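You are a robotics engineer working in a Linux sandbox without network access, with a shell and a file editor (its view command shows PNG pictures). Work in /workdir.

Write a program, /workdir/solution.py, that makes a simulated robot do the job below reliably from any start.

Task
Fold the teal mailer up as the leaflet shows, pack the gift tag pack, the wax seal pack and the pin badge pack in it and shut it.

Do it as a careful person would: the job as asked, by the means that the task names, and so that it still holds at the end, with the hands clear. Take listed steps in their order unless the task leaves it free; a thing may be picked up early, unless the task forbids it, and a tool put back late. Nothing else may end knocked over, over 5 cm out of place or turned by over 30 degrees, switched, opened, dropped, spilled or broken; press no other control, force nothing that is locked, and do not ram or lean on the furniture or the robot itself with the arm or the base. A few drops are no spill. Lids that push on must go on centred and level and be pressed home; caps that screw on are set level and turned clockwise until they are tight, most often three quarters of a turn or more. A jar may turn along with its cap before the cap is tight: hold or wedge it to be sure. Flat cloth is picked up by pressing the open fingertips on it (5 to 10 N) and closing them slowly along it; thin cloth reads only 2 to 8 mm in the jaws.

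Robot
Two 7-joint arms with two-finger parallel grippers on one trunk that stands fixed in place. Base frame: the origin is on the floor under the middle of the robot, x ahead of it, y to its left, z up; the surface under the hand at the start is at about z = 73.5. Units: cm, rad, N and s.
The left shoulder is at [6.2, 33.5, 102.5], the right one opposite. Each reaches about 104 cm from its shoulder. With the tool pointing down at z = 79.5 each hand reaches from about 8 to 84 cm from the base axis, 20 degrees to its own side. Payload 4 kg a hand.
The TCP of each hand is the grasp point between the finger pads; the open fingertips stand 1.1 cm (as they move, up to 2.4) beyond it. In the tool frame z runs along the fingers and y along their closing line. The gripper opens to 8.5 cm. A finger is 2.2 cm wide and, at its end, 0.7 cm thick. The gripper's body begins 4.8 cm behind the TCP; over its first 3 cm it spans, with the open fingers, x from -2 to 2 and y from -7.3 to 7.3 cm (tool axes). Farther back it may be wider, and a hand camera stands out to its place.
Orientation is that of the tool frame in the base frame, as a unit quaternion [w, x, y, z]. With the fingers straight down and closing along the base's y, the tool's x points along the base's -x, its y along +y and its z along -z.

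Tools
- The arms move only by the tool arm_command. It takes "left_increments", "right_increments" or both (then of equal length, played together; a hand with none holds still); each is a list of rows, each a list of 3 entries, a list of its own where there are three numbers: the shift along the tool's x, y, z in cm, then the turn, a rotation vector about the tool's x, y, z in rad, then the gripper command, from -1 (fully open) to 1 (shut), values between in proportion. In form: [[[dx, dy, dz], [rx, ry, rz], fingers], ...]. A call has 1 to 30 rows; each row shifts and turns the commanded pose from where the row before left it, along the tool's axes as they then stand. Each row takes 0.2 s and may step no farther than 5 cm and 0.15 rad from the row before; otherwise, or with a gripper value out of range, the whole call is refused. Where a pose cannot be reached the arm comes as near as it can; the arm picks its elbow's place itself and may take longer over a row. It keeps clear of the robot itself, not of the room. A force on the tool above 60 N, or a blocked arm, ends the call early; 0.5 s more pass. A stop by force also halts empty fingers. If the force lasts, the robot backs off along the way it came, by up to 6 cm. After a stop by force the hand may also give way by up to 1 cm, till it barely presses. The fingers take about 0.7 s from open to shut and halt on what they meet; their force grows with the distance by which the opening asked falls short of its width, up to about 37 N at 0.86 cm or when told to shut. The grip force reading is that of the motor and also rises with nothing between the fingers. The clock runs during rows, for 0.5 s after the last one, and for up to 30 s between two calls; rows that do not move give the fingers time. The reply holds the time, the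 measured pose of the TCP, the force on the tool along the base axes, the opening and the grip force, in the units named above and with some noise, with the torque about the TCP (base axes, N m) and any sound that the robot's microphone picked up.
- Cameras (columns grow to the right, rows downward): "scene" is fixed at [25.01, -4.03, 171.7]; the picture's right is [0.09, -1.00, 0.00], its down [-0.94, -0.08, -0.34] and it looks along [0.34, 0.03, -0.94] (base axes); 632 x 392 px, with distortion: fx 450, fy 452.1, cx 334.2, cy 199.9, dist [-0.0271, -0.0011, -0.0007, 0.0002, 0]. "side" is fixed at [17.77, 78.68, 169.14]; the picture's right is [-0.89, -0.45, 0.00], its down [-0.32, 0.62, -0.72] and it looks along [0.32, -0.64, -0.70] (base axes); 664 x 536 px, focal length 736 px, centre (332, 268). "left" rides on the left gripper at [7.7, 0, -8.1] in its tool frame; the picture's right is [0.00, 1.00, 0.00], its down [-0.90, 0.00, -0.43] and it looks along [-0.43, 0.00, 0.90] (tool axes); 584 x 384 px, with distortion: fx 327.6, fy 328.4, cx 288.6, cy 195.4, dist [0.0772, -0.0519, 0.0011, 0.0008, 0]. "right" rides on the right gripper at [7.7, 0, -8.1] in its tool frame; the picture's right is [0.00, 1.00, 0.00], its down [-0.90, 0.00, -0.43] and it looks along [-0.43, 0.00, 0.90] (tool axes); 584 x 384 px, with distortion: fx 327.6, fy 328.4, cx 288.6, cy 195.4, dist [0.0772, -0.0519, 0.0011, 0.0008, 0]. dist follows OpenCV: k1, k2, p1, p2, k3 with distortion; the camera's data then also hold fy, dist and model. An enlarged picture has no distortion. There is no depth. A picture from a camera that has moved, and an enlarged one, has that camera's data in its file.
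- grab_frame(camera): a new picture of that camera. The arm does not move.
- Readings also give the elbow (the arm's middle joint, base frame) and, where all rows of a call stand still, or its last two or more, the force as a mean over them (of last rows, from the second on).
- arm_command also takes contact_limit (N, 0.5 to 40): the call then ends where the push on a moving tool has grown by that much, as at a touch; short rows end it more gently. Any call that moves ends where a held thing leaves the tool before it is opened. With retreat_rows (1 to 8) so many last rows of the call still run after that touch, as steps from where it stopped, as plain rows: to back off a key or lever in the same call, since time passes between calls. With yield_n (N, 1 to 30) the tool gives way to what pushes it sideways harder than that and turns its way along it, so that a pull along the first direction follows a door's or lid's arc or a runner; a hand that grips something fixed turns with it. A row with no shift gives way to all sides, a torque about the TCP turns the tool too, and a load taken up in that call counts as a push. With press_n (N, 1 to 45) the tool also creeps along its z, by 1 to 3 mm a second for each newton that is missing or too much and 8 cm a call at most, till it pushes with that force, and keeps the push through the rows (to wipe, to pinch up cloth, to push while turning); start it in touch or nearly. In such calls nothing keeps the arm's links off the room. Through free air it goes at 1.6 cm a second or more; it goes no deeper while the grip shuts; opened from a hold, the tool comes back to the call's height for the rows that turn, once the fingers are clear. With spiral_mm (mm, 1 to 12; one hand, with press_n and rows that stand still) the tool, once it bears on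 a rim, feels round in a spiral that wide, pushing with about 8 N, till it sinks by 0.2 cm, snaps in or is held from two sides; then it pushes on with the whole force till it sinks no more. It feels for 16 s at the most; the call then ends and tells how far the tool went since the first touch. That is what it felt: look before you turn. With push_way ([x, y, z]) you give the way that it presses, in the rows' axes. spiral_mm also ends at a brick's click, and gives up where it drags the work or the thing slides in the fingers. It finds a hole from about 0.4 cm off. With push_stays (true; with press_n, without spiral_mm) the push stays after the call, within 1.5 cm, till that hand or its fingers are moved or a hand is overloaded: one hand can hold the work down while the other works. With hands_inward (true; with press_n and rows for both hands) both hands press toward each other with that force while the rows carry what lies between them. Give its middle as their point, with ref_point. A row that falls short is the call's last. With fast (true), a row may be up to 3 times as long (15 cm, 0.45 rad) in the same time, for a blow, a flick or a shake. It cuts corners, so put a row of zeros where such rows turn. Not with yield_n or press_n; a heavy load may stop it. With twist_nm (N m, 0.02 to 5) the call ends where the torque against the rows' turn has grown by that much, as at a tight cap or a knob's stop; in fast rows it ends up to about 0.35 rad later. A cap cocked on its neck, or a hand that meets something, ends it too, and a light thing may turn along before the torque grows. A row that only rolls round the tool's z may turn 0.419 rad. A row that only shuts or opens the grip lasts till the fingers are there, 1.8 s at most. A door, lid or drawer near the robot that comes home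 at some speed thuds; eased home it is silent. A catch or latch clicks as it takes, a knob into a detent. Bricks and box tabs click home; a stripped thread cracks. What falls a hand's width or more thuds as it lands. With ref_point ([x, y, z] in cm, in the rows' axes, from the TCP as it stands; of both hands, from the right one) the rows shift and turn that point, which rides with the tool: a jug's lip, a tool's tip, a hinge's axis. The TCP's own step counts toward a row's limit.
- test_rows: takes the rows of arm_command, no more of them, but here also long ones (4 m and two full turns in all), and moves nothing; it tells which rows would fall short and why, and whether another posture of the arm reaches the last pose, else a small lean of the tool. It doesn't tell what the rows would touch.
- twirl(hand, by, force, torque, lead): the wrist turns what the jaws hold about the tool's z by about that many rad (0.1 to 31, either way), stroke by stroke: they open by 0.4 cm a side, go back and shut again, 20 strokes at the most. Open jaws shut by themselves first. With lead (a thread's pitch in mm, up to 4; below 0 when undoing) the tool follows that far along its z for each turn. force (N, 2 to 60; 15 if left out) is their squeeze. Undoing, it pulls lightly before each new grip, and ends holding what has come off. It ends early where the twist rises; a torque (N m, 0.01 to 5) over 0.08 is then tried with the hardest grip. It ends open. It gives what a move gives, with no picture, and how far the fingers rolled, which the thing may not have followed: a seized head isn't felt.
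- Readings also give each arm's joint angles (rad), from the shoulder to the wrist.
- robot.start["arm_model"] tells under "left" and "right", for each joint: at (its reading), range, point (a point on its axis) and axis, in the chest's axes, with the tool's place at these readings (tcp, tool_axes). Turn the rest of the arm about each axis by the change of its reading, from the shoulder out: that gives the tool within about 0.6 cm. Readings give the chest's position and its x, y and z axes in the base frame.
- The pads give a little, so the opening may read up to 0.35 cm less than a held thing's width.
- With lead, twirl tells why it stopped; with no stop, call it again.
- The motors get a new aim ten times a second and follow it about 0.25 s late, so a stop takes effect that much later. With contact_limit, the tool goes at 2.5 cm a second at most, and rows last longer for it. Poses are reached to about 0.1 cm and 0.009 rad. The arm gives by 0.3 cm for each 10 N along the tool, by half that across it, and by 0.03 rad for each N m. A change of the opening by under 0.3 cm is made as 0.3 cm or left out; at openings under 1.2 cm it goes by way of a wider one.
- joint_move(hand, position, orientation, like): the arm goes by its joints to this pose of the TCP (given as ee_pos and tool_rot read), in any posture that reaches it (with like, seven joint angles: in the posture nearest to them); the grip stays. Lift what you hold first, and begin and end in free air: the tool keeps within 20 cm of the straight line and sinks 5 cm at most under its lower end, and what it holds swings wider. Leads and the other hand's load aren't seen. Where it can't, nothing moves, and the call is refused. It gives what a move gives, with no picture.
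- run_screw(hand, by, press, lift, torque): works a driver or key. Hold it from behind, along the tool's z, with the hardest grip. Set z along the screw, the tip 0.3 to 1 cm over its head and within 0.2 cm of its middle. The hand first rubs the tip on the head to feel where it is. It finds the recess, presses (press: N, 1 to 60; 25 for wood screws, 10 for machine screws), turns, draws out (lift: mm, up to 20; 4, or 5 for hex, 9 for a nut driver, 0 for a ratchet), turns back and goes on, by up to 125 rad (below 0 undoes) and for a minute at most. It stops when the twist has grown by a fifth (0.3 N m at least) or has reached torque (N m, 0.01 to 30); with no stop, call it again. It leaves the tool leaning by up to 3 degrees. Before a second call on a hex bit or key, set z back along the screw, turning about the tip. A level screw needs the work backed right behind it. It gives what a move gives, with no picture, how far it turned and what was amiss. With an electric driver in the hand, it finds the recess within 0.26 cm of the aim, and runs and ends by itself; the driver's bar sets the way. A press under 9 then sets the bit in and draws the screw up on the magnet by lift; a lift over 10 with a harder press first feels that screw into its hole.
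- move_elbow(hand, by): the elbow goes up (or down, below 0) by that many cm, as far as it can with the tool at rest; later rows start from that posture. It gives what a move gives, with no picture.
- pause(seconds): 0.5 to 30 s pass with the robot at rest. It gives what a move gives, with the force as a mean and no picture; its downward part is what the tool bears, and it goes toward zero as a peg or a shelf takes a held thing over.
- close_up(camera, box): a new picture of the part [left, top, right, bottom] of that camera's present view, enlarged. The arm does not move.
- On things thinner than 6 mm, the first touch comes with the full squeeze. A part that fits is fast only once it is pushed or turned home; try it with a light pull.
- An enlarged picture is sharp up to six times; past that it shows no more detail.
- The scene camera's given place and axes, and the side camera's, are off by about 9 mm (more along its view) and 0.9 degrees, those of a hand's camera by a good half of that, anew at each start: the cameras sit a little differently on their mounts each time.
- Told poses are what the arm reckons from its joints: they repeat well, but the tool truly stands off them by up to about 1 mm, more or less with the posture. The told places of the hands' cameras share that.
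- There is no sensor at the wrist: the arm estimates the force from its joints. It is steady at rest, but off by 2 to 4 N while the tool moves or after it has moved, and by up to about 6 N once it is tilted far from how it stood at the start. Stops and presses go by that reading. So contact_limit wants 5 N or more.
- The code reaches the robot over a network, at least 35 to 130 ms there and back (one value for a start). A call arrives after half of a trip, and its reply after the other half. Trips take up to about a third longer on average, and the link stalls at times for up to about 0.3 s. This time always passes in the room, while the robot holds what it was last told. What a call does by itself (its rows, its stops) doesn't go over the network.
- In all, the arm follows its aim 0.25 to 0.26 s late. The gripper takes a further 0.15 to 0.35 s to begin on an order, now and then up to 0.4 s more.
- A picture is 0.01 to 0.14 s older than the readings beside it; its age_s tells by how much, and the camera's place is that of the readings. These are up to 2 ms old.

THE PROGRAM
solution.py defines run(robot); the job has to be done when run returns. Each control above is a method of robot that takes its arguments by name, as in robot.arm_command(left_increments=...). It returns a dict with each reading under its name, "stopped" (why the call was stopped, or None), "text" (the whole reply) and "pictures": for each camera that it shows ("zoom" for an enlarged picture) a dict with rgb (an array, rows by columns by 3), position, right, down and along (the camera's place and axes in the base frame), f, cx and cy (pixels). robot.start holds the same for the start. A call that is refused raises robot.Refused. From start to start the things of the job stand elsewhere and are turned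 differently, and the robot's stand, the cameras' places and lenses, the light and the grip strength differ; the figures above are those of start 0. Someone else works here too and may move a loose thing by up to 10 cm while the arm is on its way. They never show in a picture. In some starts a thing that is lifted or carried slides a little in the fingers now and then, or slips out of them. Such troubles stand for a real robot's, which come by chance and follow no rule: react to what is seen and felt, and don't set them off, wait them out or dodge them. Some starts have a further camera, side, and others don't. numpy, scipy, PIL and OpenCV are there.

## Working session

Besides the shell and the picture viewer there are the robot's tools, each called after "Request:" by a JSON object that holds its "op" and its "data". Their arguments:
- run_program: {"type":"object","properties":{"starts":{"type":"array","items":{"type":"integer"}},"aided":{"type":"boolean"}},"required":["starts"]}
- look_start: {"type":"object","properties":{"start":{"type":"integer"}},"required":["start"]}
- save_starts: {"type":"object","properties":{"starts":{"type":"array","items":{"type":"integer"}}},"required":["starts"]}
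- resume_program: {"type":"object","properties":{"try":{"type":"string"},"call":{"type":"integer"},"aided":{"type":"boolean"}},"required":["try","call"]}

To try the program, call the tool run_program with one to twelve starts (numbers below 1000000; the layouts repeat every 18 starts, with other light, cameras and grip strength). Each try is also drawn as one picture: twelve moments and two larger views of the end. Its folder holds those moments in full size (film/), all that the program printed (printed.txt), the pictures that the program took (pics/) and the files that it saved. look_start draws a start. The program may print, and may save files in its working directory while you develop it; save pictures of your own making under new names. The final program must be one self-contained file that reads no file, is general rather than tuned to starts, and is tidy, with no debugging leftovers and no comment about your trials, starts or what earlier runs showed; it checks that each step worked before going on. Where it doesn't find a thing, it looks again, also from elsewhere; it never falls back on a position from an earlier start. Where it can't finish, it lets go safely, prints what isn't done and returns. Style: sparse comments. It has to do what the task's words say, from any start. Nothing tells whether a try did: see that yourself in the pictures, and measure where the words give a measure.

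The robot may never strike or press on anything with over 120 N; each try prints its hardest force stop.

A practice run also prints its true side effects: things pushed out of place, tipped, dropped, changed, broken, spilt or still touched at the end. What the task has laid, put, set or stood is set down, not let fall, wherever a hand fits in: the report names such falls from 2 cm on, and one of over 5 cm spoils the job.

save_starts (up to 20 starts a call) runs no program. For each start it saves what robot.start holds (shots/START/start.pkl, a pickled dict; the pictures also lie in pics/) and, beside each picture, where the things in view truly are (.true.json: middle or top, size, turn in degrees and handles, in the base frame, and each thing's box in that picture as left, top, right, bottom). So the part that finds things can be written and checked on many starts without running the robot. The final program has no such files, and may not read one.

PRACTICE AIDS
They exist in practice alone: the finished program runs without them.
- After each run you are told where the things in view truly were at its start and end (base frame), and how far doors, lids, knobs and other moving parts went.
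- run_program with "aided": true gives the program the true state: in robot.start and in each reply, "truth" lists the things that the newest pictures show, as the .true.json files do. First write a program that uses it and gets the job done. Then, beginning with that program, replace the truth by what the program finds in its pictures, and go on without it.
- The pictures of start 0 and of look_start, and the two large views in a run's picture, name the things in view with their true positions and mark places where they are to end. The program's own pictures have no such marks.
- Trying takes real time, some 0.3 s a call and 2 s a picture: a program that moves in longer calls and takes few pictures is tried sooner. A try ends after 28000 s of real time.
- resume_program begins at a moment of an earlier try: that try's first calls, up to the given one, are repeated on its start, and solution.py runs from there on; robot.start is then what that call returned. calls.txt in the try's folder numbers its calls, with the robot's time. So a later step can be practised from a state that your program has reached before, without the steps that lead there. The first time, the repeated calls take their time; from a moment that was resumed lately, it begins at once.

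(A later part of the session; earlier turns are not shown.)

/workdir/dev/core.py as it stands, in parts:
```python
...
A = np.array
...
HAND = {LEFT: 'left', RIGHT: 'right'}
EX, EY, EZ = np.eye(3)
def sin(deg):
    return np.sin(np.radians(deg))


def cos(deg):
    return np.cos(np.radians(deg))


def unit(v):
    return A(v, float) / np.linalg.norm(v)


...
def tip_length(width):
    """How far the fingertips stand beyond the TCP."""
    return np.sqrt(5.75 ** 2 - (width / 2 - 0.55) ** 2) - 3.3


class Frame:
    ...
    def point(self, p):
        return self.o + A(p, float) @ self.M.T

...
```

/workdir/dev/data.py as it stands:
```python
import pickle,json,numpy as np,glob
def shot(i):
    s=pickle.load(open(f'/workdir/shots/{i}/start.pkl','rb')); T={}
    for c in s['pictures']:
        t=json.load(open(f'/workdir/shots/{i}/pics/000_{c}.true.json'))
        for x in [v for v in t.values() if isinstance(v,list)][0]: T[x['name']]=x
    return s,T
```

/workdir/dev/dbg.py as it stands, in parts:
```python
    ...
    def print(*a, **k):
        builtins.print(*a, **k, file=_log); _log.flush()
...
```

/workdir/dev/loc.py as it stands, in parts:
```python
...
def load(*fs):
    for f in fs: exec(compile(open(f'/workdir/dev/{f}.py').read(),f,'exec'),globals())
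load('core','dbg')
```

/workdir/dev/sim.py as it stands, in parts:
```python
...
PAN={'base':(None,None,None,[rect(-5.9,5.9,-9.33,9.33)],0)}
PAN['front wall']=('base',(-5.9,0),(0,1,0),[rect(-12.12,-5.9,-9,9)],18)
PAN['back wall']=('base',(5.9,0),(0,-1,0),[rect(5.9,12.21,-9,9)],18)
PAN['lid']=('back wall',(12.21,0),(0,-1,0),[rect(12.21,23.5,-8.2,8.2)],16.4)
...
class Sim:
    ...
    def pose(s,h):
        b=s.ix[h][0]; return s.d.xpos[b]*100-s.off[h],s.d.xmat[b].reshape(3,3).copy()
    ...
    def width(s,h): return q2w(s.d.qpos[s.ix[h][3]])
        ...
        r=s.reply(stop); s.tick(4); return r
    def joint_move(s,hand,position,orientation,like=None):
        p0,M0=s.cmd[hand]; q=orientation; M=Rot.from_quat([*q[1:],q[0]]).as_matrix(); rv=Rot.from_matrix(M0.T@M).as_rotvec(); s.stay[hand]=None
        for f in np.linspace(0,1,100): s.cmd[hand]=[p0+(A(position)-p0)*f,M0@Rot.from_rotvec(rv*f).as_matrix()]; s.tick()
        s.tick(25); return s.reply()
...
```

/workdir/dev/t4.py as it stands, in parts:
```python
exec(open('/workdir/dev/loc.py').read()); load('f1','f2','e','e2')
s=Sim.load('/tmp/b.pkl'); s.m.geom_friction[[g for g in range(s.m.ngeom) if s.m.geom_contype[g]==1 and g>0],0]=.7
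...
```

View /workdir/v/a.png

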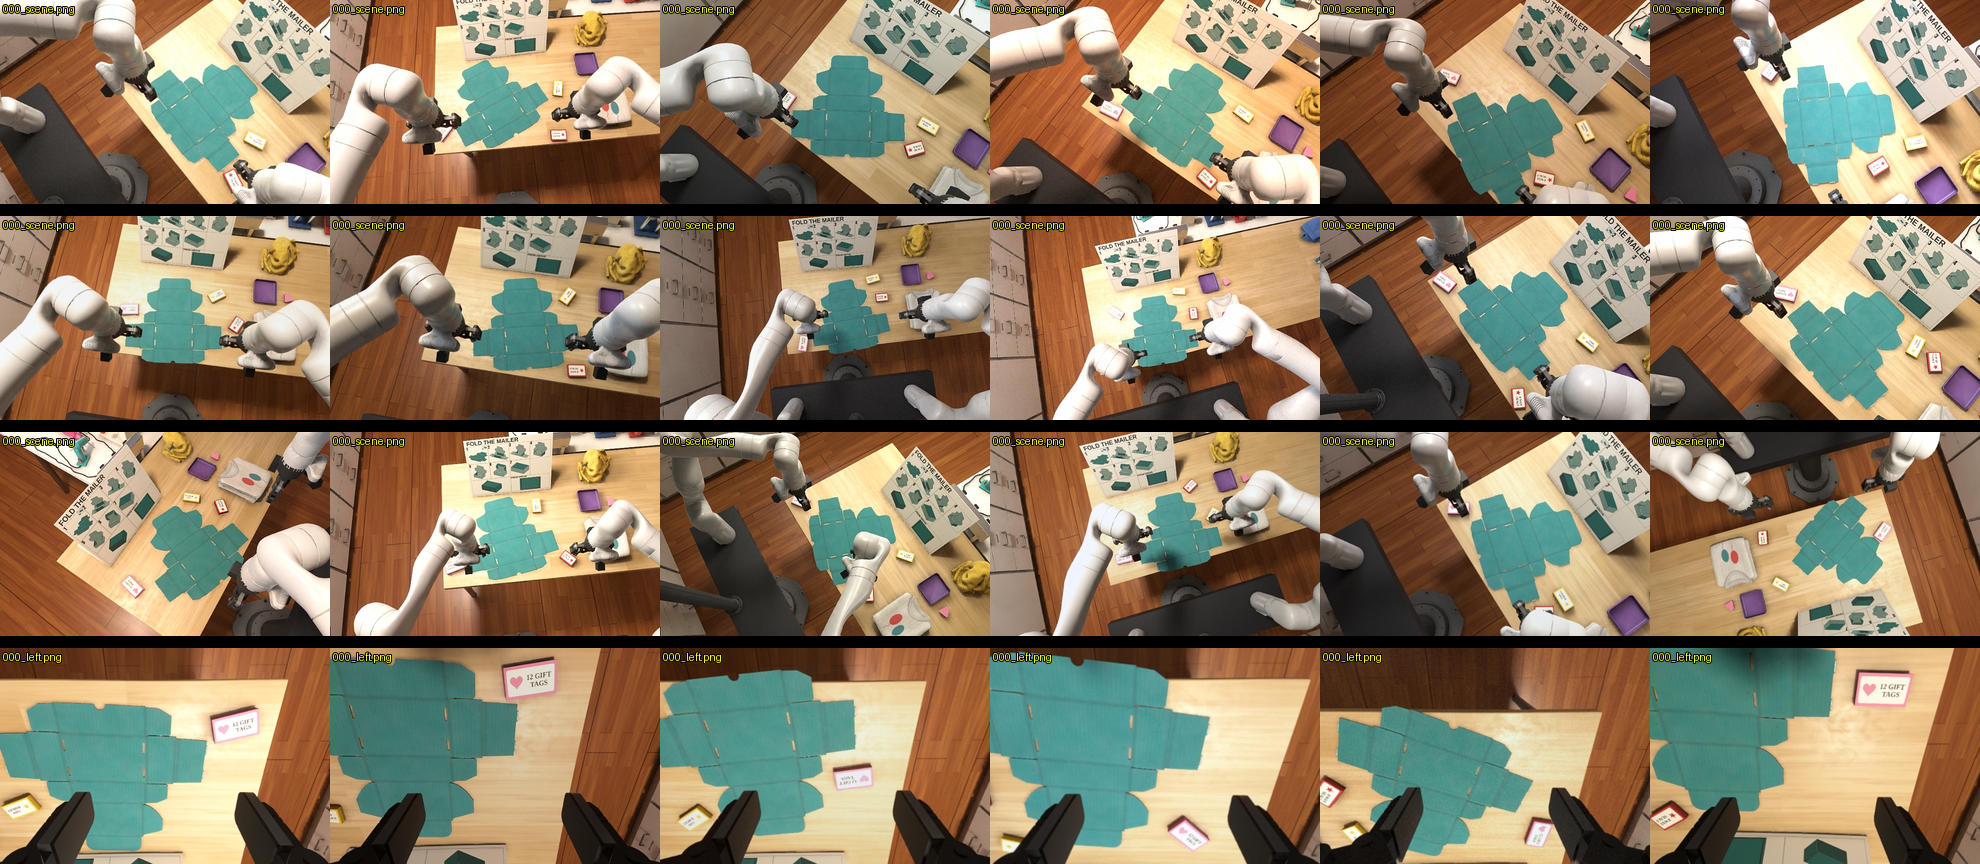

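```bash
cd /workdir
cat > dev/see.py <<'E'


TABLE = 73.5
HALF_X, HALF_Y, EAR_Y, WING_Y = 5.9, 9.33, 9.0, 8.2
BACK, FRONT = 1, -1
WALL = {BACK: 'back wall', FRONT: 'front wall'}


def rectangle(x0, x1, y0, y1):
    return [(x0, y0), (x1, y0), (x1, y1), (x0, y1)]


def die_cut():
    """The flat mailer's panels, x toward the lid: name -> (parent, hinge point, hinge axis, outline)."""
    tuck = [(23.5, 7.72), (26.8, 7.72), (28, 7.4), (28.8, 6.6), (29.1, 5.4)]
    ear = [(6.22, 9), (6.22, 14), (6.6, 14.4), (10.4, 14.4), (11.7, 12), (11.92, 9)]
    wing = [(12.4, 8.2), (12.45, 9), (12.85, 10), (13.55, 11), (14.7, 12), (16.15, 13), (17.1, 13.55), (20.85, 13.55), (22.8, 8.2)]
    panels = {'base': (None, (0, 0), EZ, rectangle(-HALF_X, HALF_X, -HALF_Y, HALF_Y)),
              'front wall': ('base', (-HALF_X, 0), EY, rectangle(-12.12, -HALF_X, -EAR_Y, EAR_Y)),
              'back wall': ('base', (HALF_X, 0), -EY, rectangle(HALF_X, 12.21, -EAR_Y, EAR_Y)),
              'lid': ('back wall', (12.21, 0), -EY, rectangle(12.21, 23.5, -WING_Y, WING_Y)),
              'tuck': ('lid', (23.5, 0), -EY, tuck + [(x, -y) for x, y in tuck[::-1]])}
    for s in HAND:
        for name, parent, y, outline in (
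                (('ear', s, FRONT), 'front wall', EAR_Y, A(ear) * [-1, 1]),
                (('ear', s, BACK), 'back wall', EAR_Y, ear),
                (('wing', s), 'lid', WING_Y, wing),
                (('outer', s), 'base', HALF_Y, rectangle(-6, 6, HALF_Y, 15.62)),
                (('top', s), ('outer', s), 15.62, rectangle(-5.58, 5.58, 15.62, 16.31)),
                (('inner', s), ('top', s), 16.31, [(-5.55, 16.31), (-5.28, 22.27), (5.28, 22.27), (5.55, 16.31)])):
            panels[name] = parent, (0, s * y), s * EX, A(outline) * [1, s]
    return panels


def rim_points(outline, spacing):
    """Points along a convex outline and their outward normals."""
    corners = np.c_[outline, np.zeros(len(outline))]
    for a, b in zip(corners, np.roll(corners, -1, 0)):
        n = max(1, round(np.linalg.norm(b - a) / spacing))
        normal = unit(np.cross(b - a, EZ))
        for f in (np.arange(n) + 0.5) / n:
            yield a + f * (b - a), normal * np.sign(normal @ (a - corners.mean(0)))


class Card:
    """The mailer as hinged panels. Its state is x, y and the angle of each panel, the base's being the heading."""

    def __init__(self):
        panels = die_cut()
        self.names = list(panels)
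        parents, pivots, axes, self.outlines = zip(*panels.values())
        self.parent = [self.names.index(p) if p else None for p in parents]
        self.pivot, self.axis = np.c_[pivots, np.zeros(len(panels))], A(axes)
        self.carries = np.eye(len(panels), dtype=bool)
        for i in range(1, len(panels)):
            self.carries[:, i] |= self.carries[:, self.parent[i]]
        rim = [(i, p, n) for i, outline in enumerate(self.outlines) for p, n in rim_points(outline, 1.1)]
        rim += [(0, p * [k, s, 1], -n * [k, s, 1]) for k in WALL for s in HAND
                for p, n in rim_points(rectangle(1.85, 4.25, 8.4, 8.87), 1.1)]
        self.owner, self.point, self.normal = map(A, zip(*rim))
        sides = [[(*n[:2], -n @ p) for p, n in rim_points(outline, np.inf)] for outline in self.outlines]
        self.sides = A([(side * 4)[:10] for side in sides])
        self.cut = (self.beyond(self.point[None] + 0.1 * self.normal) > 0).all(0) | (self.beyond(self.point[None])[0] < -0.1)
        grid = np.mgrid[-12:30:2.4, -21.6:22:2.4, 0:1].reshape(3, -1).T
        self.face_owner, inside = np.nonzero(self.beyond(grid[None]) < 0)
        self.face = grid[inside]

    def beyond(self, points):
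        """How far points, given in the flat sheet, lie outside each panel."""
        return (points[..., :2] @ self.sides[:, :, :2].transpose(0, 2, 1) + self.sides[:, None, :, 2]).max(2)

    def place(self, state):
        R = Rotation.from_rotvec(self.axis * np.radians(state[2:, None])).as_matrix()
        t = self.pivot - np.einsum('nij,nj->ni', R, self.pivot)
        t[0] += [state[0], state[1], TABLE + 0.15]
        for i, p in enumerate(self.parent[1:], 1):
            R[i], t[i] = R[p] @ R[i], R[p] @ t[i] + t[p]
        return R, t

    def faces(self, state):
        R, t = self.place(state)
        return np.einsum('nij,nj->ni', R[self.face_owner], self.face) + t[self.face_owner]

    def edges(self, state, view, among=True):
        """The rim points at which the view should show teal ending: panel, place, and the way out of the teal."""
        R, t = self.place(state)
        eye, M = view.eye(), R[self.owner]
        P = np.einsum('nij,nj->ni', M, self.point) + t[self.owner]
        out, up = np.einsum('nij,nj->ni', M, self.normal), M[:, :, 2]
        depth = np.linalg.norm(P - eye, axis=1)
        ray = (P - eye) / depth[:, None]
        facing = -(ray * up).sum(1)
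        P += 0.15 * up * np.sign(facing)[:, None]
        across = np.cross(ray, np.cross(up, out))
        across *= (np.sign((across * out).sum(1)) / np.linalg.norm(across, axis=1))[:, None]
        keep = np.flatnonzero(among & (abs(facing) > 0.12) & view.sees(P))
        owner, P, across, depth = self.owner[keep], P[keep], across[keep], depth[keep]

        def hits(points, margin):
            e, q = np.einsum('nji,nj->ni', R, eye - t)[:, None], (points - t[:, None]) @ R
            at = e[..., 2] / (e[..., 2] - q[..., 2] + 1e-9)
            hit = (self.beyond(e + at[..., None] * (q - e)) < margin) & (at > 0)
            hit[owner, np.arange(len(owner))] = False
            return np.where(hit, (at - 1) * depth, np.inf).min(0)

        brown = self.cut[keep] & (-(ray * out).sum(1)[keep] * 0.3 * view.f / depth > 2)
        good = (hits(P, 0.15) > -0.1) & (brown | np.isinf(hits(P + 0.3 * across, 0.1)))
        return owner[good], P[good], across[good]

    def motion(self, state, owner, P, across):
        """How fast the points move along `across` with each number of the state."""
        R, t = self.place(state)
        axes, pivots = np.einsum('nij,nj->ni', R, self.axis), np.einsum('nij,nj->ni', R, self.pivot) + t
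        spin = (np.cross(P[:, None] - pivots, across[:, None]) * axes).sum(2)
        return np.c_[across[:, :2], np.radians(spin) * self.carries[:, owner].T]


class View:
    """A picture. `error` holds its camera's shift and turn on the mount; `balls` stand for the robot."""

    def __init__(self, picture, mount, error, balls):
        self.rgb, self.error, self.balls = np.float32(picture['rgb']), error, balls
        self.place, self.axes = A(picture['position']), A([picture[k] for k in ('right', 'down', 'along')])
        self.mount = self.axes if mount is None else mount
        self.f, self.centre = picture['f'], A([picture['cx'], picture['cy']])
        self.focal = A([self.f, picture.get('fy') or self.f])
        self.dist = np.zeros(5) if picture.get('dist') is None else picture['dist']
        r, g, b = cv2.split(cv2.GaussianBlur(self.rgb, (0, 0), 0.6))
        cool = np.minimum(g, 1.15 * b)
        self.teal = (cool - r) / (cool + r + 10) - 0.1

    def eye(self):
        return self.place + self.error[:3] @ self.mount

    def pixels(self, P):
        axes = Rotation.from_rotvec(np.radians(self.error[3:]) @ self.mount).apply(self.axes)
        x, y, z = np.moveaxis((P - self.eye()) @ axes.T, -1, 0)
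        x, y = x / np.maximum(z, 1e-3), y / np.maximum(z, 1e-3)
        k1, k2, p1, p2, k3 = self.dist
        r = x * x + y * y
        bend = np.minimum(r, 1.5)
        gain = 1 + bend * (k1 + bend * (k2 + bend * k3))
        u = x * gain + 2 * p1 * x * y + p2 * (bend + 2 * x * x)
        v = y * gain + 2 * p2 * x * y + p1 * (bend + 2 * y * y)
        return np.float32(np.where((r < 2)[..., None], np.stack([u, v], -1) * self.focal + self.centre, -99))

    def sample(self, image, P, outside=0):
        return cv2.remap(image, self.pixels(P), None, cv2.INTER_LINEAR, borderValue=outside)

    def sees(self, P):
        uv, ray = self.pixels(P), P - self.eye()
        depth = np.linalg.norm(ray, axis=-1, keepdims=True)
        centres = self.balls[:, :3] - self.eye()
        along = ray / depth @ centres.T
        hidden = (along > 0) & (along < depth) & ((centres ** 2).sum(1) - along ** 2 < self.balls[:, 3] ** 2)
        return ((uv > 4) & (uv < A(self.teal.shape[::-1]) - 5)).all(-1) & ~hidden.any(-1)

    def offsets(self, P, across, reach):
        """How far along `across` the teal really ends; NaN where it doesn't within `reach`."""
        if not len(P):
            return np.zeros(0)
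        steps = np.linspace(-reach, reach, 2 * int(6 + 8 * reach) + 1)
        teal = self.sample(self.teal, P[:, None] + steps[:, None] * across[:, None], np.nan)
        a, b = teal[:, :-1], teal[:, 1:]
        found = np.where((a > 0) & (b <= 0), steps[:-1] + (steps[1] - steps[0]) * a / (a - b + 1e-9), np.inf)
        found = found[np.arange(len(P)), abs(found).argmin(1)]
        return np.where(np.isfinite(found), found, np.nan)

    def evidence(self):
        """+1 where the picture shows teal, -1 where it shows something else, 0 where the robot is in the way."""
        image = np.sign(self.teal)
        for *centre, radius in self.balls:
            ray = unit(centre - self.eye())
            a = unit(np.cross(ray, self.axes[1]))
            ring = centre + radius * (np.outer(cos(ROUND), a) + np.outer(sin(ROUND), np.cross(ray, a)))
            uv = self.pixels(ring)
            if (uv != -99).all(1).sum() > 2:
                cv2.fillConvexPoly(image, np.int32(uv[(uv != -99).all(1)]), 0)
        return np.where(self.teal > 0, np.float32(1), image)


ROUND = np.arange(0, 360, 30)
CARD = Card()


def robot_balls(reading, hands):
    balls = []
    for s in HAND:
        (p, M), half = hands.pose(s), hands.width(s) / 2
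        tip = tip_length(2 * half)
        fingers = [(0, k * y, z, r) for k in (1, -1) for y, z, r in (
            (half + 0.3, tip - 0.7, 1.3), (half + 0.5, tip - 2.4, 1.4), (half + 1.4, tip - 4.4, 2), (2.6 + half / 2, -5, 2.4))]
        body = [(0, 0, -6.5, 2.6), (0, 0, -11, 5), (8.5, 0, -11, 2.8), (2, 0, -18, 6.5), (0, 0, -25, 6)]
        balls += [(*(p + M @ ball[:3]), ball[3]) for ball in fingers + body]
        wrist, elbow = p - 31 * M[:, 2], A(reading[HAND[s] + '_elbow'])
        balls += [(*q, 7.5) for q in (*np.linspace(wrist, elbow, 7), *np.linspace(elbow, [6, s * 33.5, 102.5], 7))]
    return A(balls)


def search(state, views, span, step, turns):
    """The best place for the mailer, as it is folded, on a grid round its last place."""
    shifts = np.mgrid[-span:span + 0.01:step, -span:span + 0.01:step, 0:1].reshape(3, -1).T
    images, best = [view.evidence() for view in views], (-np.inf, state)
    for by in turns:
        turned = state + by * np.eye(len(state))[2]
        P = CARD.faces(turned)[::2] + shifts[:, None]
        score = sum(view.sample(image, P).sum(1) for view, image in zip(views, images))
        if score.max() > best[0]:
            turned[:2] += shifts[score.argmax(), :2]
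            best = score.max(), turned
    return best[1]


def fit(guess, spread, views, reaches, among=True, cameras=()):
    """Pulls the model's edges onto the pictured ones, also mending the `cameras` (pairs of error and spread).

    Returns the state, how far it may be off, and the share of edges that were found."""
    state, n = guess.copy(), len(guess)
    prior = np.concatenate([spread, *(s for _, s in cameras)]) ** -2.0
    for reach in reaches:
        info = np.diag(prior)
        pull = -prior * np.concatenate([state - guess, *(e for e, _ in cameras)])
        met = []
        for view in views:
            owner, P, across = CARD.edges(state, view, among)
            gap = view.offsets(P, across, reach)
            J = np.c_[(CARD.motion(state, owner, P, across), *(
                (error is view.error) * np.c_[-across @ view.mount.T, np.radians(np.cross(across, P - view.eye())) @ view.mount.T]
                for error, _ in cameras))]
            noise = 0.2 + np.linalg.norm(P - view.eye(), axis=1) / 200
            weight = np.nan_to_num(1 / (1 + (3 * gap / reach) ** 2) ** 2) / noise ** 2
            info += J.T * weight @ J
            pull += J.T @ (weight * np.nan_to_num(gap))
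            met += list(abs(gap) < 0.25)
        change = np.linalg.solve(info, pull)
        state += change[:n]
        for i, (error, _) in enumerate(cameras):
            error += change[n + 6 * i:n + 6 * i + 6]
    return state, np.sqrt(np.diag(np.linalg.inv(info)))[:n], np.sum(met) / (len(met) + 10)


def scan(state, views, panel, angles):
    """The angle at which most of the panel's edges, and of those it carries, are found."""
    def support(angle):
        trial = state.copy()
        trial[2 + panel] = angle
        gaps = [view.offsets(*CARD.edges(trial, view, CARD.carries[panel, CARD.owner])[1:], 0.6) for view in views]
        return np.nan_to_num(1 - abs(np.concatenate(gaps)), nan=-0.4).sum()

    return max(angles, key=support)
E
cat > dev/vt.py <<'E'
import sys,time,os,pickle,glob; sys.path.insert(0,'/workdir/dev')
def load(*fs):
    for f in fs: exec(compile(open(f'/workdir/dev/{f}.py').read(),f,'exec'),globals())
load('core','see')
from data import shot
np.set_printoptions(precision=2,suppress=True,linewidth=220)
class FakeH(Hands):
    def __init__(s,last): s.last=last
def draw(state,view,scale=1,reach=.5):
    im=np.uint8(view.rgb).copy(); im=(255*(im/255)**.7).astype('u1'); im=cv2.resize(im,None,fx=scale,fy=scale)
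    o,P,a=CARD.edges(state,view); g=view.offsets(P,a,reach)
    for uv,x in zip(view.pixels(P),g):
        cv2.circle(im,tuple(np.int32((uv+.5)*scale*8-4).tolist()),12,(0,0,255) if abs(x)<.12 else (255,255,0) if abs(x)<.25 else (255,0,0),-1,cv2.LINE_AA,3)
    e=cv2.resize(view.evidence(),im.shape[1::-1],interpolation=0)==0; im[e]=im[e]*.6+A([100,0,100])*.8
    return im
def sheet(name,ims,cols,w=480):
    ims=[cv2.resize(i,(w,int(w*.657)),interpolation=cv2.INTER_AREA) for i in ims]
    while len(ims)%cols: ims.append(ims[0]*0)
    cv2.imwrite(name,np.vstack([np.hstack(ims[i:i+cols]) for i in range(0,len(ims),cols)])[...,::-1])
E
cat > /tmp/t.py <<'E'
exec(open('/workdir/dev/vt.py').read())
print(len(CARD.point),len(CARD.face),CARD.cut.sum())
ims=[]
for i in range(0,36):
    s,T=shot(i); H=FakeH(s); balls=robot_balls(s,H); t0=time.process_time()
    err={c:np.zeros(6) for c in('scene','left','right')}
    V=[View(s['pictures'][c],np.eye(3) if c=='scene' else None,err[c],balls) for c in err]
    st=np.zeros(19); st[:2]=55,0
    st=search(st,V,21,3,np.arange(0,360,12)); st=search(st,V,3,1,[-8,-4,0,4,8]); t1=time.process_time()
    sp=np.r_[5,5,10,np.full(16,.5)]
    cams=[(err['scene'],np.r_[[.9]*3,[.9]*3])]+[(err[c],np.r_[[.5]*3,[.5]*3]) for c in('left','right')]
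    s2,sd,q=fit(st,sp,V,[3,3,2,2,1.2,1.2,.7,.7,.4,.4],cameras=cams); m=T['teal mailer']; tr=A([*m['centre'][:2],m['yaw']+90])
    d=lambda x:(x[:3]-tr+180)%360-180
    print(i,d(st),d(s2),round(q,2),f'{t1-t0:.1f} {time.process_time()-t1:.1f}',err['left'],err['scene'])
    if i in(0,12,30,35): ims+=[draw(s2,v,1.2) for v in V]
sheet('/workdir/v/a.png',ims,3,640)
E
timeout 500 python3 /tmp/t.py
```

```text
550 216 220
0 [ 0.4 -1.6  2. ] [-0.18 -0.55 -0.27] 0.95 0.2 0.1 [-0.02 -0.12  0.15  0.23  0.06 -0.11] [ 0.28 -0.41 -0.01 -0.74 -0.45 -0.13]
1 [ 0.6 -1.6  3. ] [-0.66  0.07  0.63] 0.95 0.2 0.1 [-0.26 -0.17  0.46  0.19 -0.13  0.26] [-0.28  0.23  0.29  0.42  0.08  0.3 ]
2 [-0.8  1.2 -3. ] [-0.11  0.35 -0.09] 0.95 0.2 0.1 [-0.06 -0.26  0.05  0.34 -0.12  0.08] [ 0.29 -0.19  0.48 -0.02 -0.71 -0.61]
3 [ 1.2 -1.   1. ] [ 0.33 -0.47 -0.33] 0.96 0.2 0.1 [-0.02 -0.02 -0.49 -0.07 -0.15 -0.1 ] [ 0.25 -0.21 -0.63 -0.48  0.24 -0.09]
4 [ 0.4 -1.8  0. ] [ 0.2  -0.14 -0.23] 0.91 0.2 0.1 [ 0.29 -0.25 -0.39  0.    0.01  0.23] [ 0.46  0.51  0.47  1.08 -1.08  0.27]
5 [-0.4 -0.6  1. ] [-0.34 -0.11  0.  ] 0.9 0.1 0.1 [ 0.01  0.1   0.08 -0.12  0.06  0.09] [ 0.04  0.04 -0.3   0.11  0.16  0.22]
6 [ 1.  -0.5  2. ] [0.02 0.08 0.24] 0.96 0.1 0.1 [-0.09 -0.26 -0.    0.19 -0.17  0.29] [ 0.55 -0.26 -0.28 -0.51 -0.8   0.3 ]
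7 [-0.2  0.8 -1. ] [-0.06  0.24  0.39] 0.95 0.2 0.1 [-0.1   0.02 -0.29 -0.01 -0.32  0.12] [ 0.1  -0.16 -0.27 -0.43 -0.05  0.43]
8 [-0.2 -0.2 -1. ] [0.13 0.07 0.19] 0.95 0.2 0.1 [ 0.01  0.18  0.16 -0.03  0.04 -0.01] [-0.08 -0.1   0.78 -0.1  -0.12  0.1 ]
9 [0.6 1.1 1. ] [ 0.2   0.25 -0.4 ] 0.96 0.2 0.1 [ 0.34  0.27  0.01 -0.21  0.22 -0.19] [-0.19 -0.9   0.61 -1.22 -0.04  0.37]
10 [ 1.5 -0.1  0. ] [-0.13 -0.04  0.24] 0.84 0.2 0.1 [-0.22 -0.12  0.92  0.12  0.09  0.03] [-0.39 -0.26  0.8  -0.12  0.18  0.12]
11 [ 0.1 -0.6  2. ] [-0.22 -0.15 -0.51] 0.95 0.1 0.1 [ 0.17  0.09  0.05 -0.01  0.22 -0.06] [-0.13 -0.18  0.46 -0.29 -0.07 -0.1 ]
12 [ 0.  -0.9  0. ] [-0.32  0.18 -0.39] 0.91 0.2 0.1 [-0.09 -0.3   0.82  0.34  0.18  0.24] [-0.34  0.2   0.82  0.61  0.24  0.11]
13 [ 1.6 -0.7  2. ] [ 0.42 -0.5  -0.39] 0.97 0.2 0.1 [-0.02 -0.11  0.03  0.1   0.19  0.27] [-0.21 -0.34 -0.08 -0.73  0.39  0.7 ]
14 [-0.2  0.1  0. ] [-0.52  0.09  0.01] 0.89 0.1 0.1 [-0.15 -0.21  0.38  0.18  0.01  0.12] [ 0.01  0.06 -0.32  0.11  0.15 -0.32]
15 [ 0.5 -0.1 -1. ] [-0.17  0.36 -0.18] 0.96 0.2 0.1 [-0.22 -0.28  0.23  0.32 -0.05  0.17] [-0.22 -0.09 -0.44 -0.24  0.56  0.12]
16 [-0.3 -0.7 -1. ] [-0.56 -0.02  0.11] 0.93 0.2 0.1 [ 0.04 -0.13  0.07 -0.03 -0.01  0.03] [ 0.2  -0.14 -0.55 -0.23  0.31  0.22]
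17 [ 1.2  0.  -1. ] [-0.75 -0.06 -0.39] 0.94 0.2 0.1 [ 0.09 -0.41  1.31  0.43  0.34  0.03] [-0.32 -0.2  -0.06 -0.3   0.73 -0.62]
18 [ 0.4 -0.6 -2. ] [-0.32  0.2   0.03] 0.95 0.2 0.1 [-0.02 -0.01  0.25  0.15 -0.06 -0.11] [-0.3   0.32 -0.32  0.47  0.77 -0.08]
19 [-0.4  0.4 -1. ] [-0.5  -0.21  0.41] 0.93 0.2 0.1 [ 0.16  0.01  0.42  0.16  0.3  -0.12] [-0.09 -0.34  0.68 -0.55 -0.52 -0.26]
20 [ 0.2  0.2 -3. ] [-0.91  0.01  0.15] 0.92 0.2 0.1 [-0.1   0.27 -0.12 -0.24 -0.17 -0.16] [-0.22  0.58 -0.84  0.85  0.77  0.44]
21 [ 0.2  1.  -3. ] [-0.36  0.07 -0.33] 0.9 0.2 0.1 [ 0.14 -0.22  0.06  0.24  0.1   0.17] [ 0.1  -0.33 -0.24 -0.59  0.06 -0.24]
22 [0.4 0.2 0. ] [ 0.01  0.38 -0.3 ] 0.94 0.2 0.1 [-0.09  0.17  0.25 -0.02 -0.03 -0.22] [-0.07  0.22  0.63  0.67 -0.17  0.01]
23 [-1.4  0.4  1. ] [ 0.14 -0.59  0.41] 0.95 0.2 0.1 [-0.28 -0.16 -0.45  0.1  -0.23  0.19] [ 0.46 -0.36 -0.68 -0.81 -0.54 -0.26]
24 [ 0.  -0.6  2. ] [-0.5   0.07 -0.12] 0.93 0.2 0.1 [-0.1  -0.1  -0.25  0.05 -0.26  0.2 ] [-0.1   0.28 -0.12  0.44  0.34  0.18]
25 [ 0.8 -0.2  3. ] [-0.21  0.13 -0.06] 0.94 0.2 0.1 [-0.16  0.32  0.6  -0.04  0.05 -0.28] [-0.4  -0.16  0.59 -0.3   0.11 -0.33]
26 [-0.2 -1.2 -1. ] [-0.1   0.04  0.03] 0.95 0.2 0.1 [-0.28  0.02 -0.05 -0.01 -0.14 -0.25] [ 0.11  0.45 -0.4   0.87 -0.05  0.22]
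27 [-0.4 -0.9  1. ] [-0.35 -0.04 -0.36] 0.89 0.1 0.1 [-0.29  0.04  0.62  0.02 -0.14 -0.24] [-0.32  0.04  0.83  0.05  0.29  0.15]
28 [-0.5 -1.1  0. ] [-0.81 -0.11  0.04] 0.87 0.1 0.1 [-0.02  0.14 -0.72 -0.28 -0.24  0.07] [ 0.18  0.51 -0.82  0.55  0.11 -0.04]
29 [ 1.1 -0.6 -2. ] [ 0.13 -0.21 -0.32] 0.96 0.1 0.1 [ 0.02 -0.23  0.34  0.27  0.16  0.2 ] [ 0.04  0.41 -0.54  0.62  0.31  0.44]
30 [-1.  -0.9  0. ] [-0.49 -0.18 -0.1 ] 0.92 0.1 0.1 [-0.17 -0.12 -0.77 -0.07 -0.33 -0.18] [-0.02  0.66  0.67  0.52 -0.21  0.31]
31 [-1.4 -0.7 -2. ] [-0.47  0.07 -0.4 ] 0.95 0.2 0.1 [-0.15 -0.19  0.9   0.2   0.17 -0.02] [ 0.23  0.2   0.17  0.42 -0.69  0.24]
32 [ 0.8  0.1 -4. ] [-0.06  0.21 -0.35] 0.94 0.2 0.1 [-0.04 -0.15  0.88  0.13  0.21  0.04] [-0.22  0.21 -0.02  0.47  0.51  0.5 ]
33 [ 0.5 -2.1  3. ] [-0.36 -0.36 -0.26] 0.94 0.1 0.1 [-0.09 -0.25 -0.14  0.14 -0.18 -0.02] [ 0.01  0.44 -0.    0.78  0.01  0.2 ]
34 [ 1.7 -0.7  3. ] [0.18 0.13 0.67] 0.95 0.2 0.1 [ 0.09  0.13  0.88  0.22  0.39 -0.16] [-0.25  0.03 -0.23  0.03  0.71 -0.17]
35 [1.2 0.9 3. ] [-0.01  0.07 -0.24] 0.9 0.2 0.1 [-0.01  0.13 -0.19 -0.19 -0.14 -0.24] [-0.26 -0.44 -0.25 -0.86  0.51 -0.25]
```

View /workdir/v/a.png

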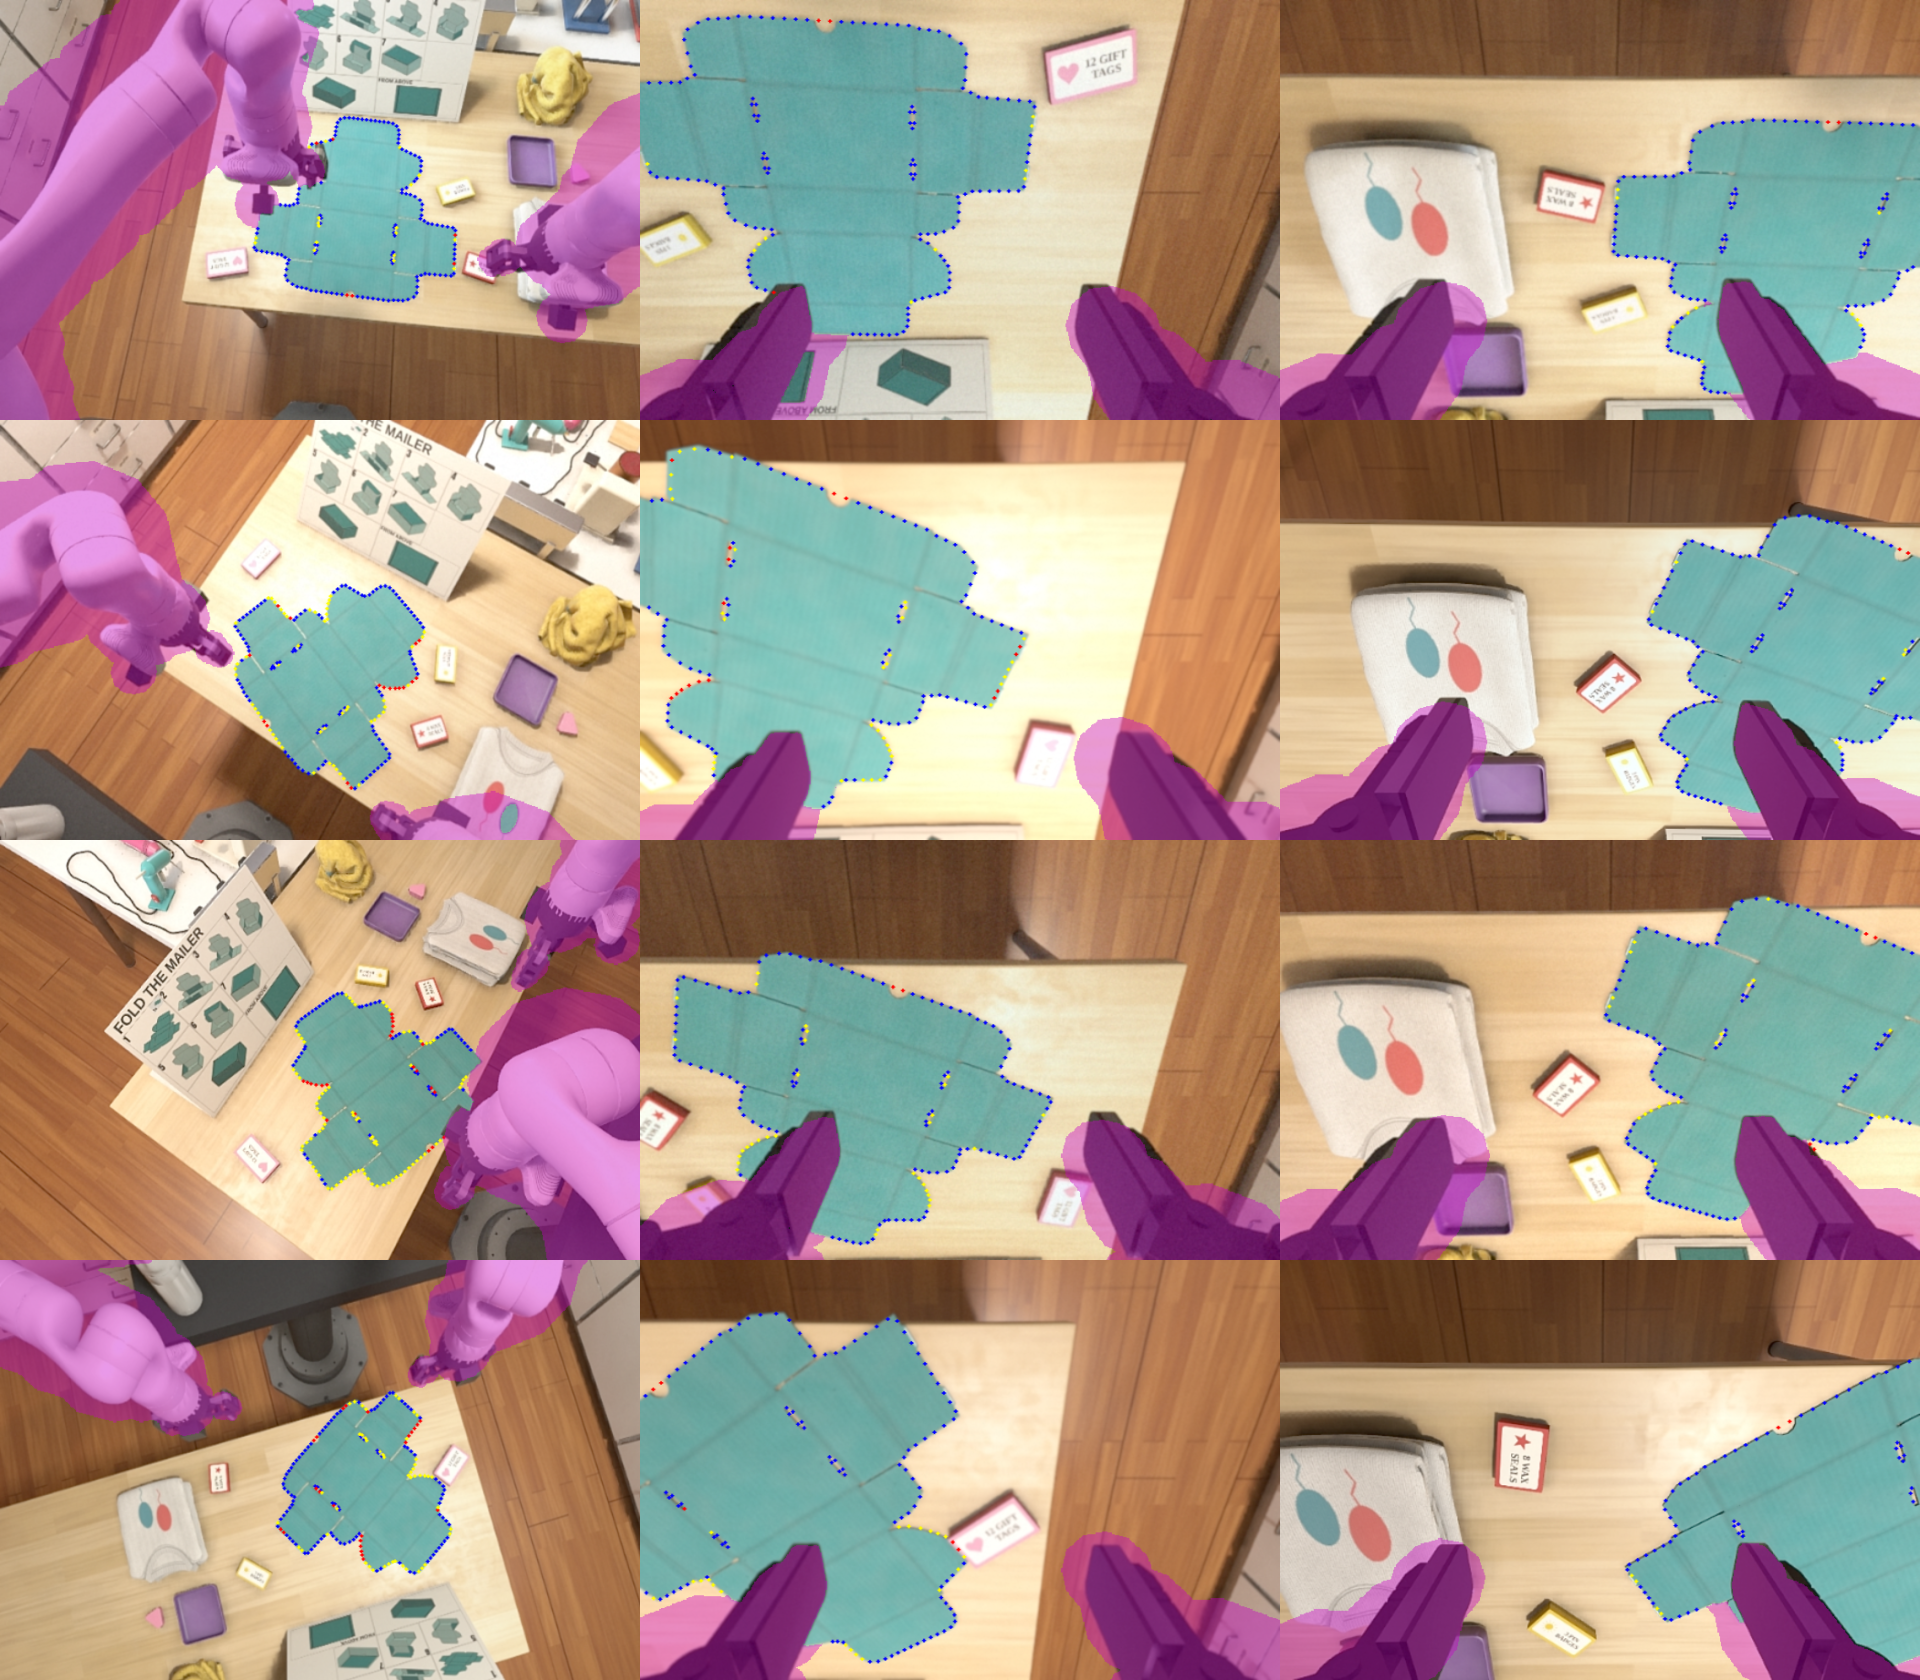

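```bash
cd /workdir; cat >> dev/vt.py <<'E'
import re,json
def readings(run):
    out=[]
    for blk in re.split(r'(?m)^#\d+ ',open(run+'/calls_full.txt').read()):
        d={}
        for l in blk.split('\n'):
            m=re.match(r'((?:left|right)_[a-z_ ]+): (.*)',l)
            if m:
                try: d[m.group(1)]=json.loads(m.group(2))
                except Exception: pass
        if 'left_ee_pos' in d: out.append(d)
    return out
TN={'front wall':'front wall','back wall':'back wall','lid':'lid','tuck':'tuck flap'}
for s_,h_ in HAND.items():
    TN.update({('ear',s_,FRONT):h_+' front ear',('ear',s_,BACK):h_+' back ear',('wing',s_):h_+' lid wing',('outer',s_):h_+' outer wall',('top',s_):h_+' wall top',('inner',s_):h_+' inner wall'})
def true_state(T):
    st=np.full(19,np.nan); m=T.get('teal mailer')
    if m: st[:3]=*m['centre'][:2],(m['yaw']+270)%360-180
    for n,k in TN.items():
        if k in T: st[2+CARD.names.index(n)]=T[k]['now']
    return st
def snapshot(run,name,err):
    P={};T={}
    for c in('left','right','scene'):
        P[c],t=pickle.load(open(f'{run}/{name}_{c}.pkl','rb')); T.update(t)
    def d(r): 
        H=FakeH(r); return sum(np.linalg.norm(H.pose(s)[0]+H.pose(s)[1]@[7.7,0,-8.1]-P[HAND[s]]['position']) for s in HAND)
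    r=min(readings(run),key=d); balls=robot_balls(r,FakeH(r))
    return [View(P[c],np.eye(3) if c=='scene' else None,err[c],balls) for c in P],true_state(T),T
E
cat > /tmp/t.py <<'E'
exec(open('/workdir/dev/vt.py').read())
rng=np.random.default_rng(0); ims=[]
print([short for short in CARD.names])
for base,runs in(('018_start9',(('018_start9','lifted back front lf lb rb rf curled-1'),('021_start9','locked-1 curled1 locked1 tuck wings shut'))),('018_start8',(('018_start8','back front lf lb rb rf curled-1 locked-1 curled1 locked1'),))):
  err={c:np.zeros(6) for c in('scene','left','right')}
  V,tr,T=snapshot('/workdir/runs/'+base,'dragged',err); tr=np.nan_to_num(tr)
  cams=[(err['scene'],np.r_[[.9]*3,[.9]*3])]+[(err[c],np.r_[[.5]*3,[.5]*3]) for c in('left','right')]
  s2,sd,q=fit(tr,np.r_[.01,.01,.3,np.full(16,.5)],V,[3,3,2,2,1.2,1.2,.7,.7,.4,.4],cameras=cams); print(q,s2[:3],err); last=tr
  for run,names in runs:
    for n in names.split():
        V,tr,T=snapshot('/workdir/runs/'+run,n,err); tr=last=np.where(np.isnan(tr),last,tr)
        if T.get('teal mailer',{}).get('tilt',0)>2: print(n,'tilted',T['teal mailer']['tilt']); continue
        E=[];t0=time.process_time()
        for k in range(5):
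            g=tr+rng.normal(0,1,19)*np.r_[1,1,3,np.where(tr[3:]>10,5,1)]
            s2,sd,q=fit(g,np.r_[3,3,8,np.where(tr[3:]>10,8,2)],V,[3,3,2,2,1.2,1.2,.7,.7,.4,.4]); E.append(s2-tr)
        E=A(E); print(f'{n:9s}',round(q,2),E[:,:3].mean(0),E[:,:3].std(0),sd[:3],np.abs(E[:,3:]).max(0).round().astype(int),f'{(time.process_time()-t0)/5:.2f}')
        if run=='021_start9' or n in('lb','rf') and base[-1]=='9': ims+=[draw(s2,v,1.2) for v in V]
sheet('/workdir/v/a.png',ims,6,330)
E
timeout 500 python3 /tmp/t.py
```

```text
['base', 'front wall', 'back wall', 'lid', 'tuck', ('ear', 1, -1), ('ear', 1, 1), ('wing', 1), ('outer', 1), ('top', 1), ('inner', 1), ('ear', -1, -1), ('ear', -1, 1), ('wing', -1), ('outer', -1), ('top', -1), ('inner', -1)]
0.8114035087719298 [49.4  -5.3  -0.93] {'scene': array([-0.17, -0.65, -0.1 , -1.21,  0.19,  0.16]), 'left': array([ 0.13,  0.08, -0.06, -0.09,  0.01, -0.06]), 'right': array([-0.29, -0.18, -0.6 ,  0.13, -0.18,  0.12])}
lifted tilted 37
back      0.37 [0.29 0.07 0.21] [0.02 0.15 0.1 ] [0.08 0.15 0.33] [1 1 2 1 1 1 2 2 1 2 2 1 2 1 2 1] 0.07
front     0.67 [ 0.12 -0.21  0.  ] [0.02 0.01 0.07] [0.08 0.09 0.33] [3 3 3 1 2 1 1 1 1 2 1 1 1 1 1 1] 0.07
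lf        0.75 [0.05 0.08 0.22] [0.01 0.03 0.04] [0.06 0.09 0.21] [2 1 1 2 2 1 1 3 1 2 2 1 1 1 1 3] 0.07
lb        0.66 [ 0.16  0.04 -0.4 ] [0.02 0.01 0.03] [0.06 0.09 0.25] [1 3 1 2 2 3 2 1 1 1 1 1 1 1 1 4] 0.08
rb        0.61 [ 0.1   0.13 -0.34] [0.01 0.05 0.03] [0.06 0.09 0.24] [ 0  4  1  2  7  8  1  1  1  2  1 12  2  2  2  1] 0.07
rf        0.65 [ 0.07  0.   -0.49] [0.01 0.04 0.03] [0.06 0.08 0.22] [2 4 2 2 8 9 1 1 1 2 4 1 1 0 1 1] 0.06
curled-1  0.31 [ 0.05 -0.24 -0.27] [0.12 0.63 0.1 ] [0.14 0.14 0.6 ] [ 1  9  2  1  5 12  2  1  2  2  3 11  1  2  8 11] 0.06
locked-1  0.76 [ 0.2   0.03 -0.2 ] [0.02 0.03 0.1 ] [0.06 0.08 0.32] [ 0  1  1  2  9  5  1  1  1  2  9  7  1  3  6 13] 0.06
curled1   0.44 [ 0.78  0.2  -1.25] [1.14 0.36 1.3 ] [0.23 0.14 0.84] [10 15  1  0  3  4  1  5  6  2  5  9  1  5  3  5] 0.05
locked1   0.54 [ 0.06  0.02 -0.57] [0.01 0.03 0.07] [0.07 0.11 0.49] [ 0  1  1  1  4  7  1  1  6  5  9  5  1  5 15  8] 0.06
tuck      0.84 [ 0.51  0.08 -0.73] [0.09 0.03 0.07] [0.22 0.12 0.54] [ 4  2  1  0  9  3  1  2  4  7 13  8  1  4  4  8] 0.05
wings     0.62 [ 0.11  0.04 -0.52] [0.03 0.05 0.08] [0.07 0.08 0.47] [ 6  1  1 14  9  8  1  6  6  7  8 13  3  2  4  8] 0.08
shut      0.74 [ 0.08 -0.24 -0.47] [0.02 0.05 0.06] [0.09 0.14 0.54] [ 5  1  7  7  7  6  1  8  6 10  9  6  8  3 15  5] 0.06
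0.94140625 [44.1  -1.7   1.07] {'scene': array([-0.12, -0.09,  0.71, -0.08, -0.06,  0.02]), 'left': array([-0.05,  0.22,  0.06, -0.01,  0.06,  0.05]), 'right': array([-0.01, -0.37, -0.05,  0.19, -0.02,  0.02])}
back      0.43 [ 0.19 -0.02  0.38] [0.02 0.01 0.1 ] [0.07 0.08 0.3 ] [1 1 2 2 1 2 2 2 1 3 1 2 2 0 2 1] 0.07
front     0.79 [0.07 0.03 0.62] [0.01 0.01 0.04] [0.06 0.08 0.27] [2 2 1 1 2 3 2 2 1 1 1 2 2 1 1 1] 0.07
lf        0.81 [ 0.15 -0.    0.43] [0.01 0.01 0.03] [0.05 0.07 0.19] [3 2 2 1 3 1 2 1 1 1 2 1 1 2 1 2] 0.07
lb        0.7 [ 0.22 -0.01  0.51] [0.01 0.01 0.04] [0.06 0.07 0.23] [ 2  4  2  1 10  3  1  2  1  1  1  2  2  1  2  1] 0.08
rb        0.67 [0.15 0.01 0.66] [0.   0.03 0.02] [0.06 0.09 0.24] [3 3 3 2 9 7 2 1 2 1 1 9 2 1 3 3] 0.07
rf        0.68 [0.12 0.08 0.59] [0.   0.01 0.02] [0.05 0.08 0.21] [ 1  2  2  2 11  8  2  1  1  1  1  1  1  2  1  1] 0.06
curled-1  0.28 [-0.17 -0.29  1.82] [0.64 0.31 2.38] [0.15 0.13 0.72] [ 5  2  2  1  9  5  1  1  1  2  8 10  1  1  7  5] 0.06
locked-1  0.72 [-0.06 -0.11  0.11] [0.17 0.02 0.38] [0.15 0.13 0.74] [ 3  8  2  1  4 10  2  2  1  2  9  6  2  7  9  8] 0.05
curled1   0.8 [0.21 0.01 0.31] [0.03 0.01 0.11] [0.14 0.09 0.54] [ 2  2  2  2  5  8  2  1  1  1 10  5  2  4  3 10] 0.06
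locked1   0.82 [0.1  0.   0.23] [0.09 0.01 0.33] [0.16 0.1  0.57] [10  1  2  1  8  8  2  1  1  2  6 11  2  9  8  9] 0.04
```

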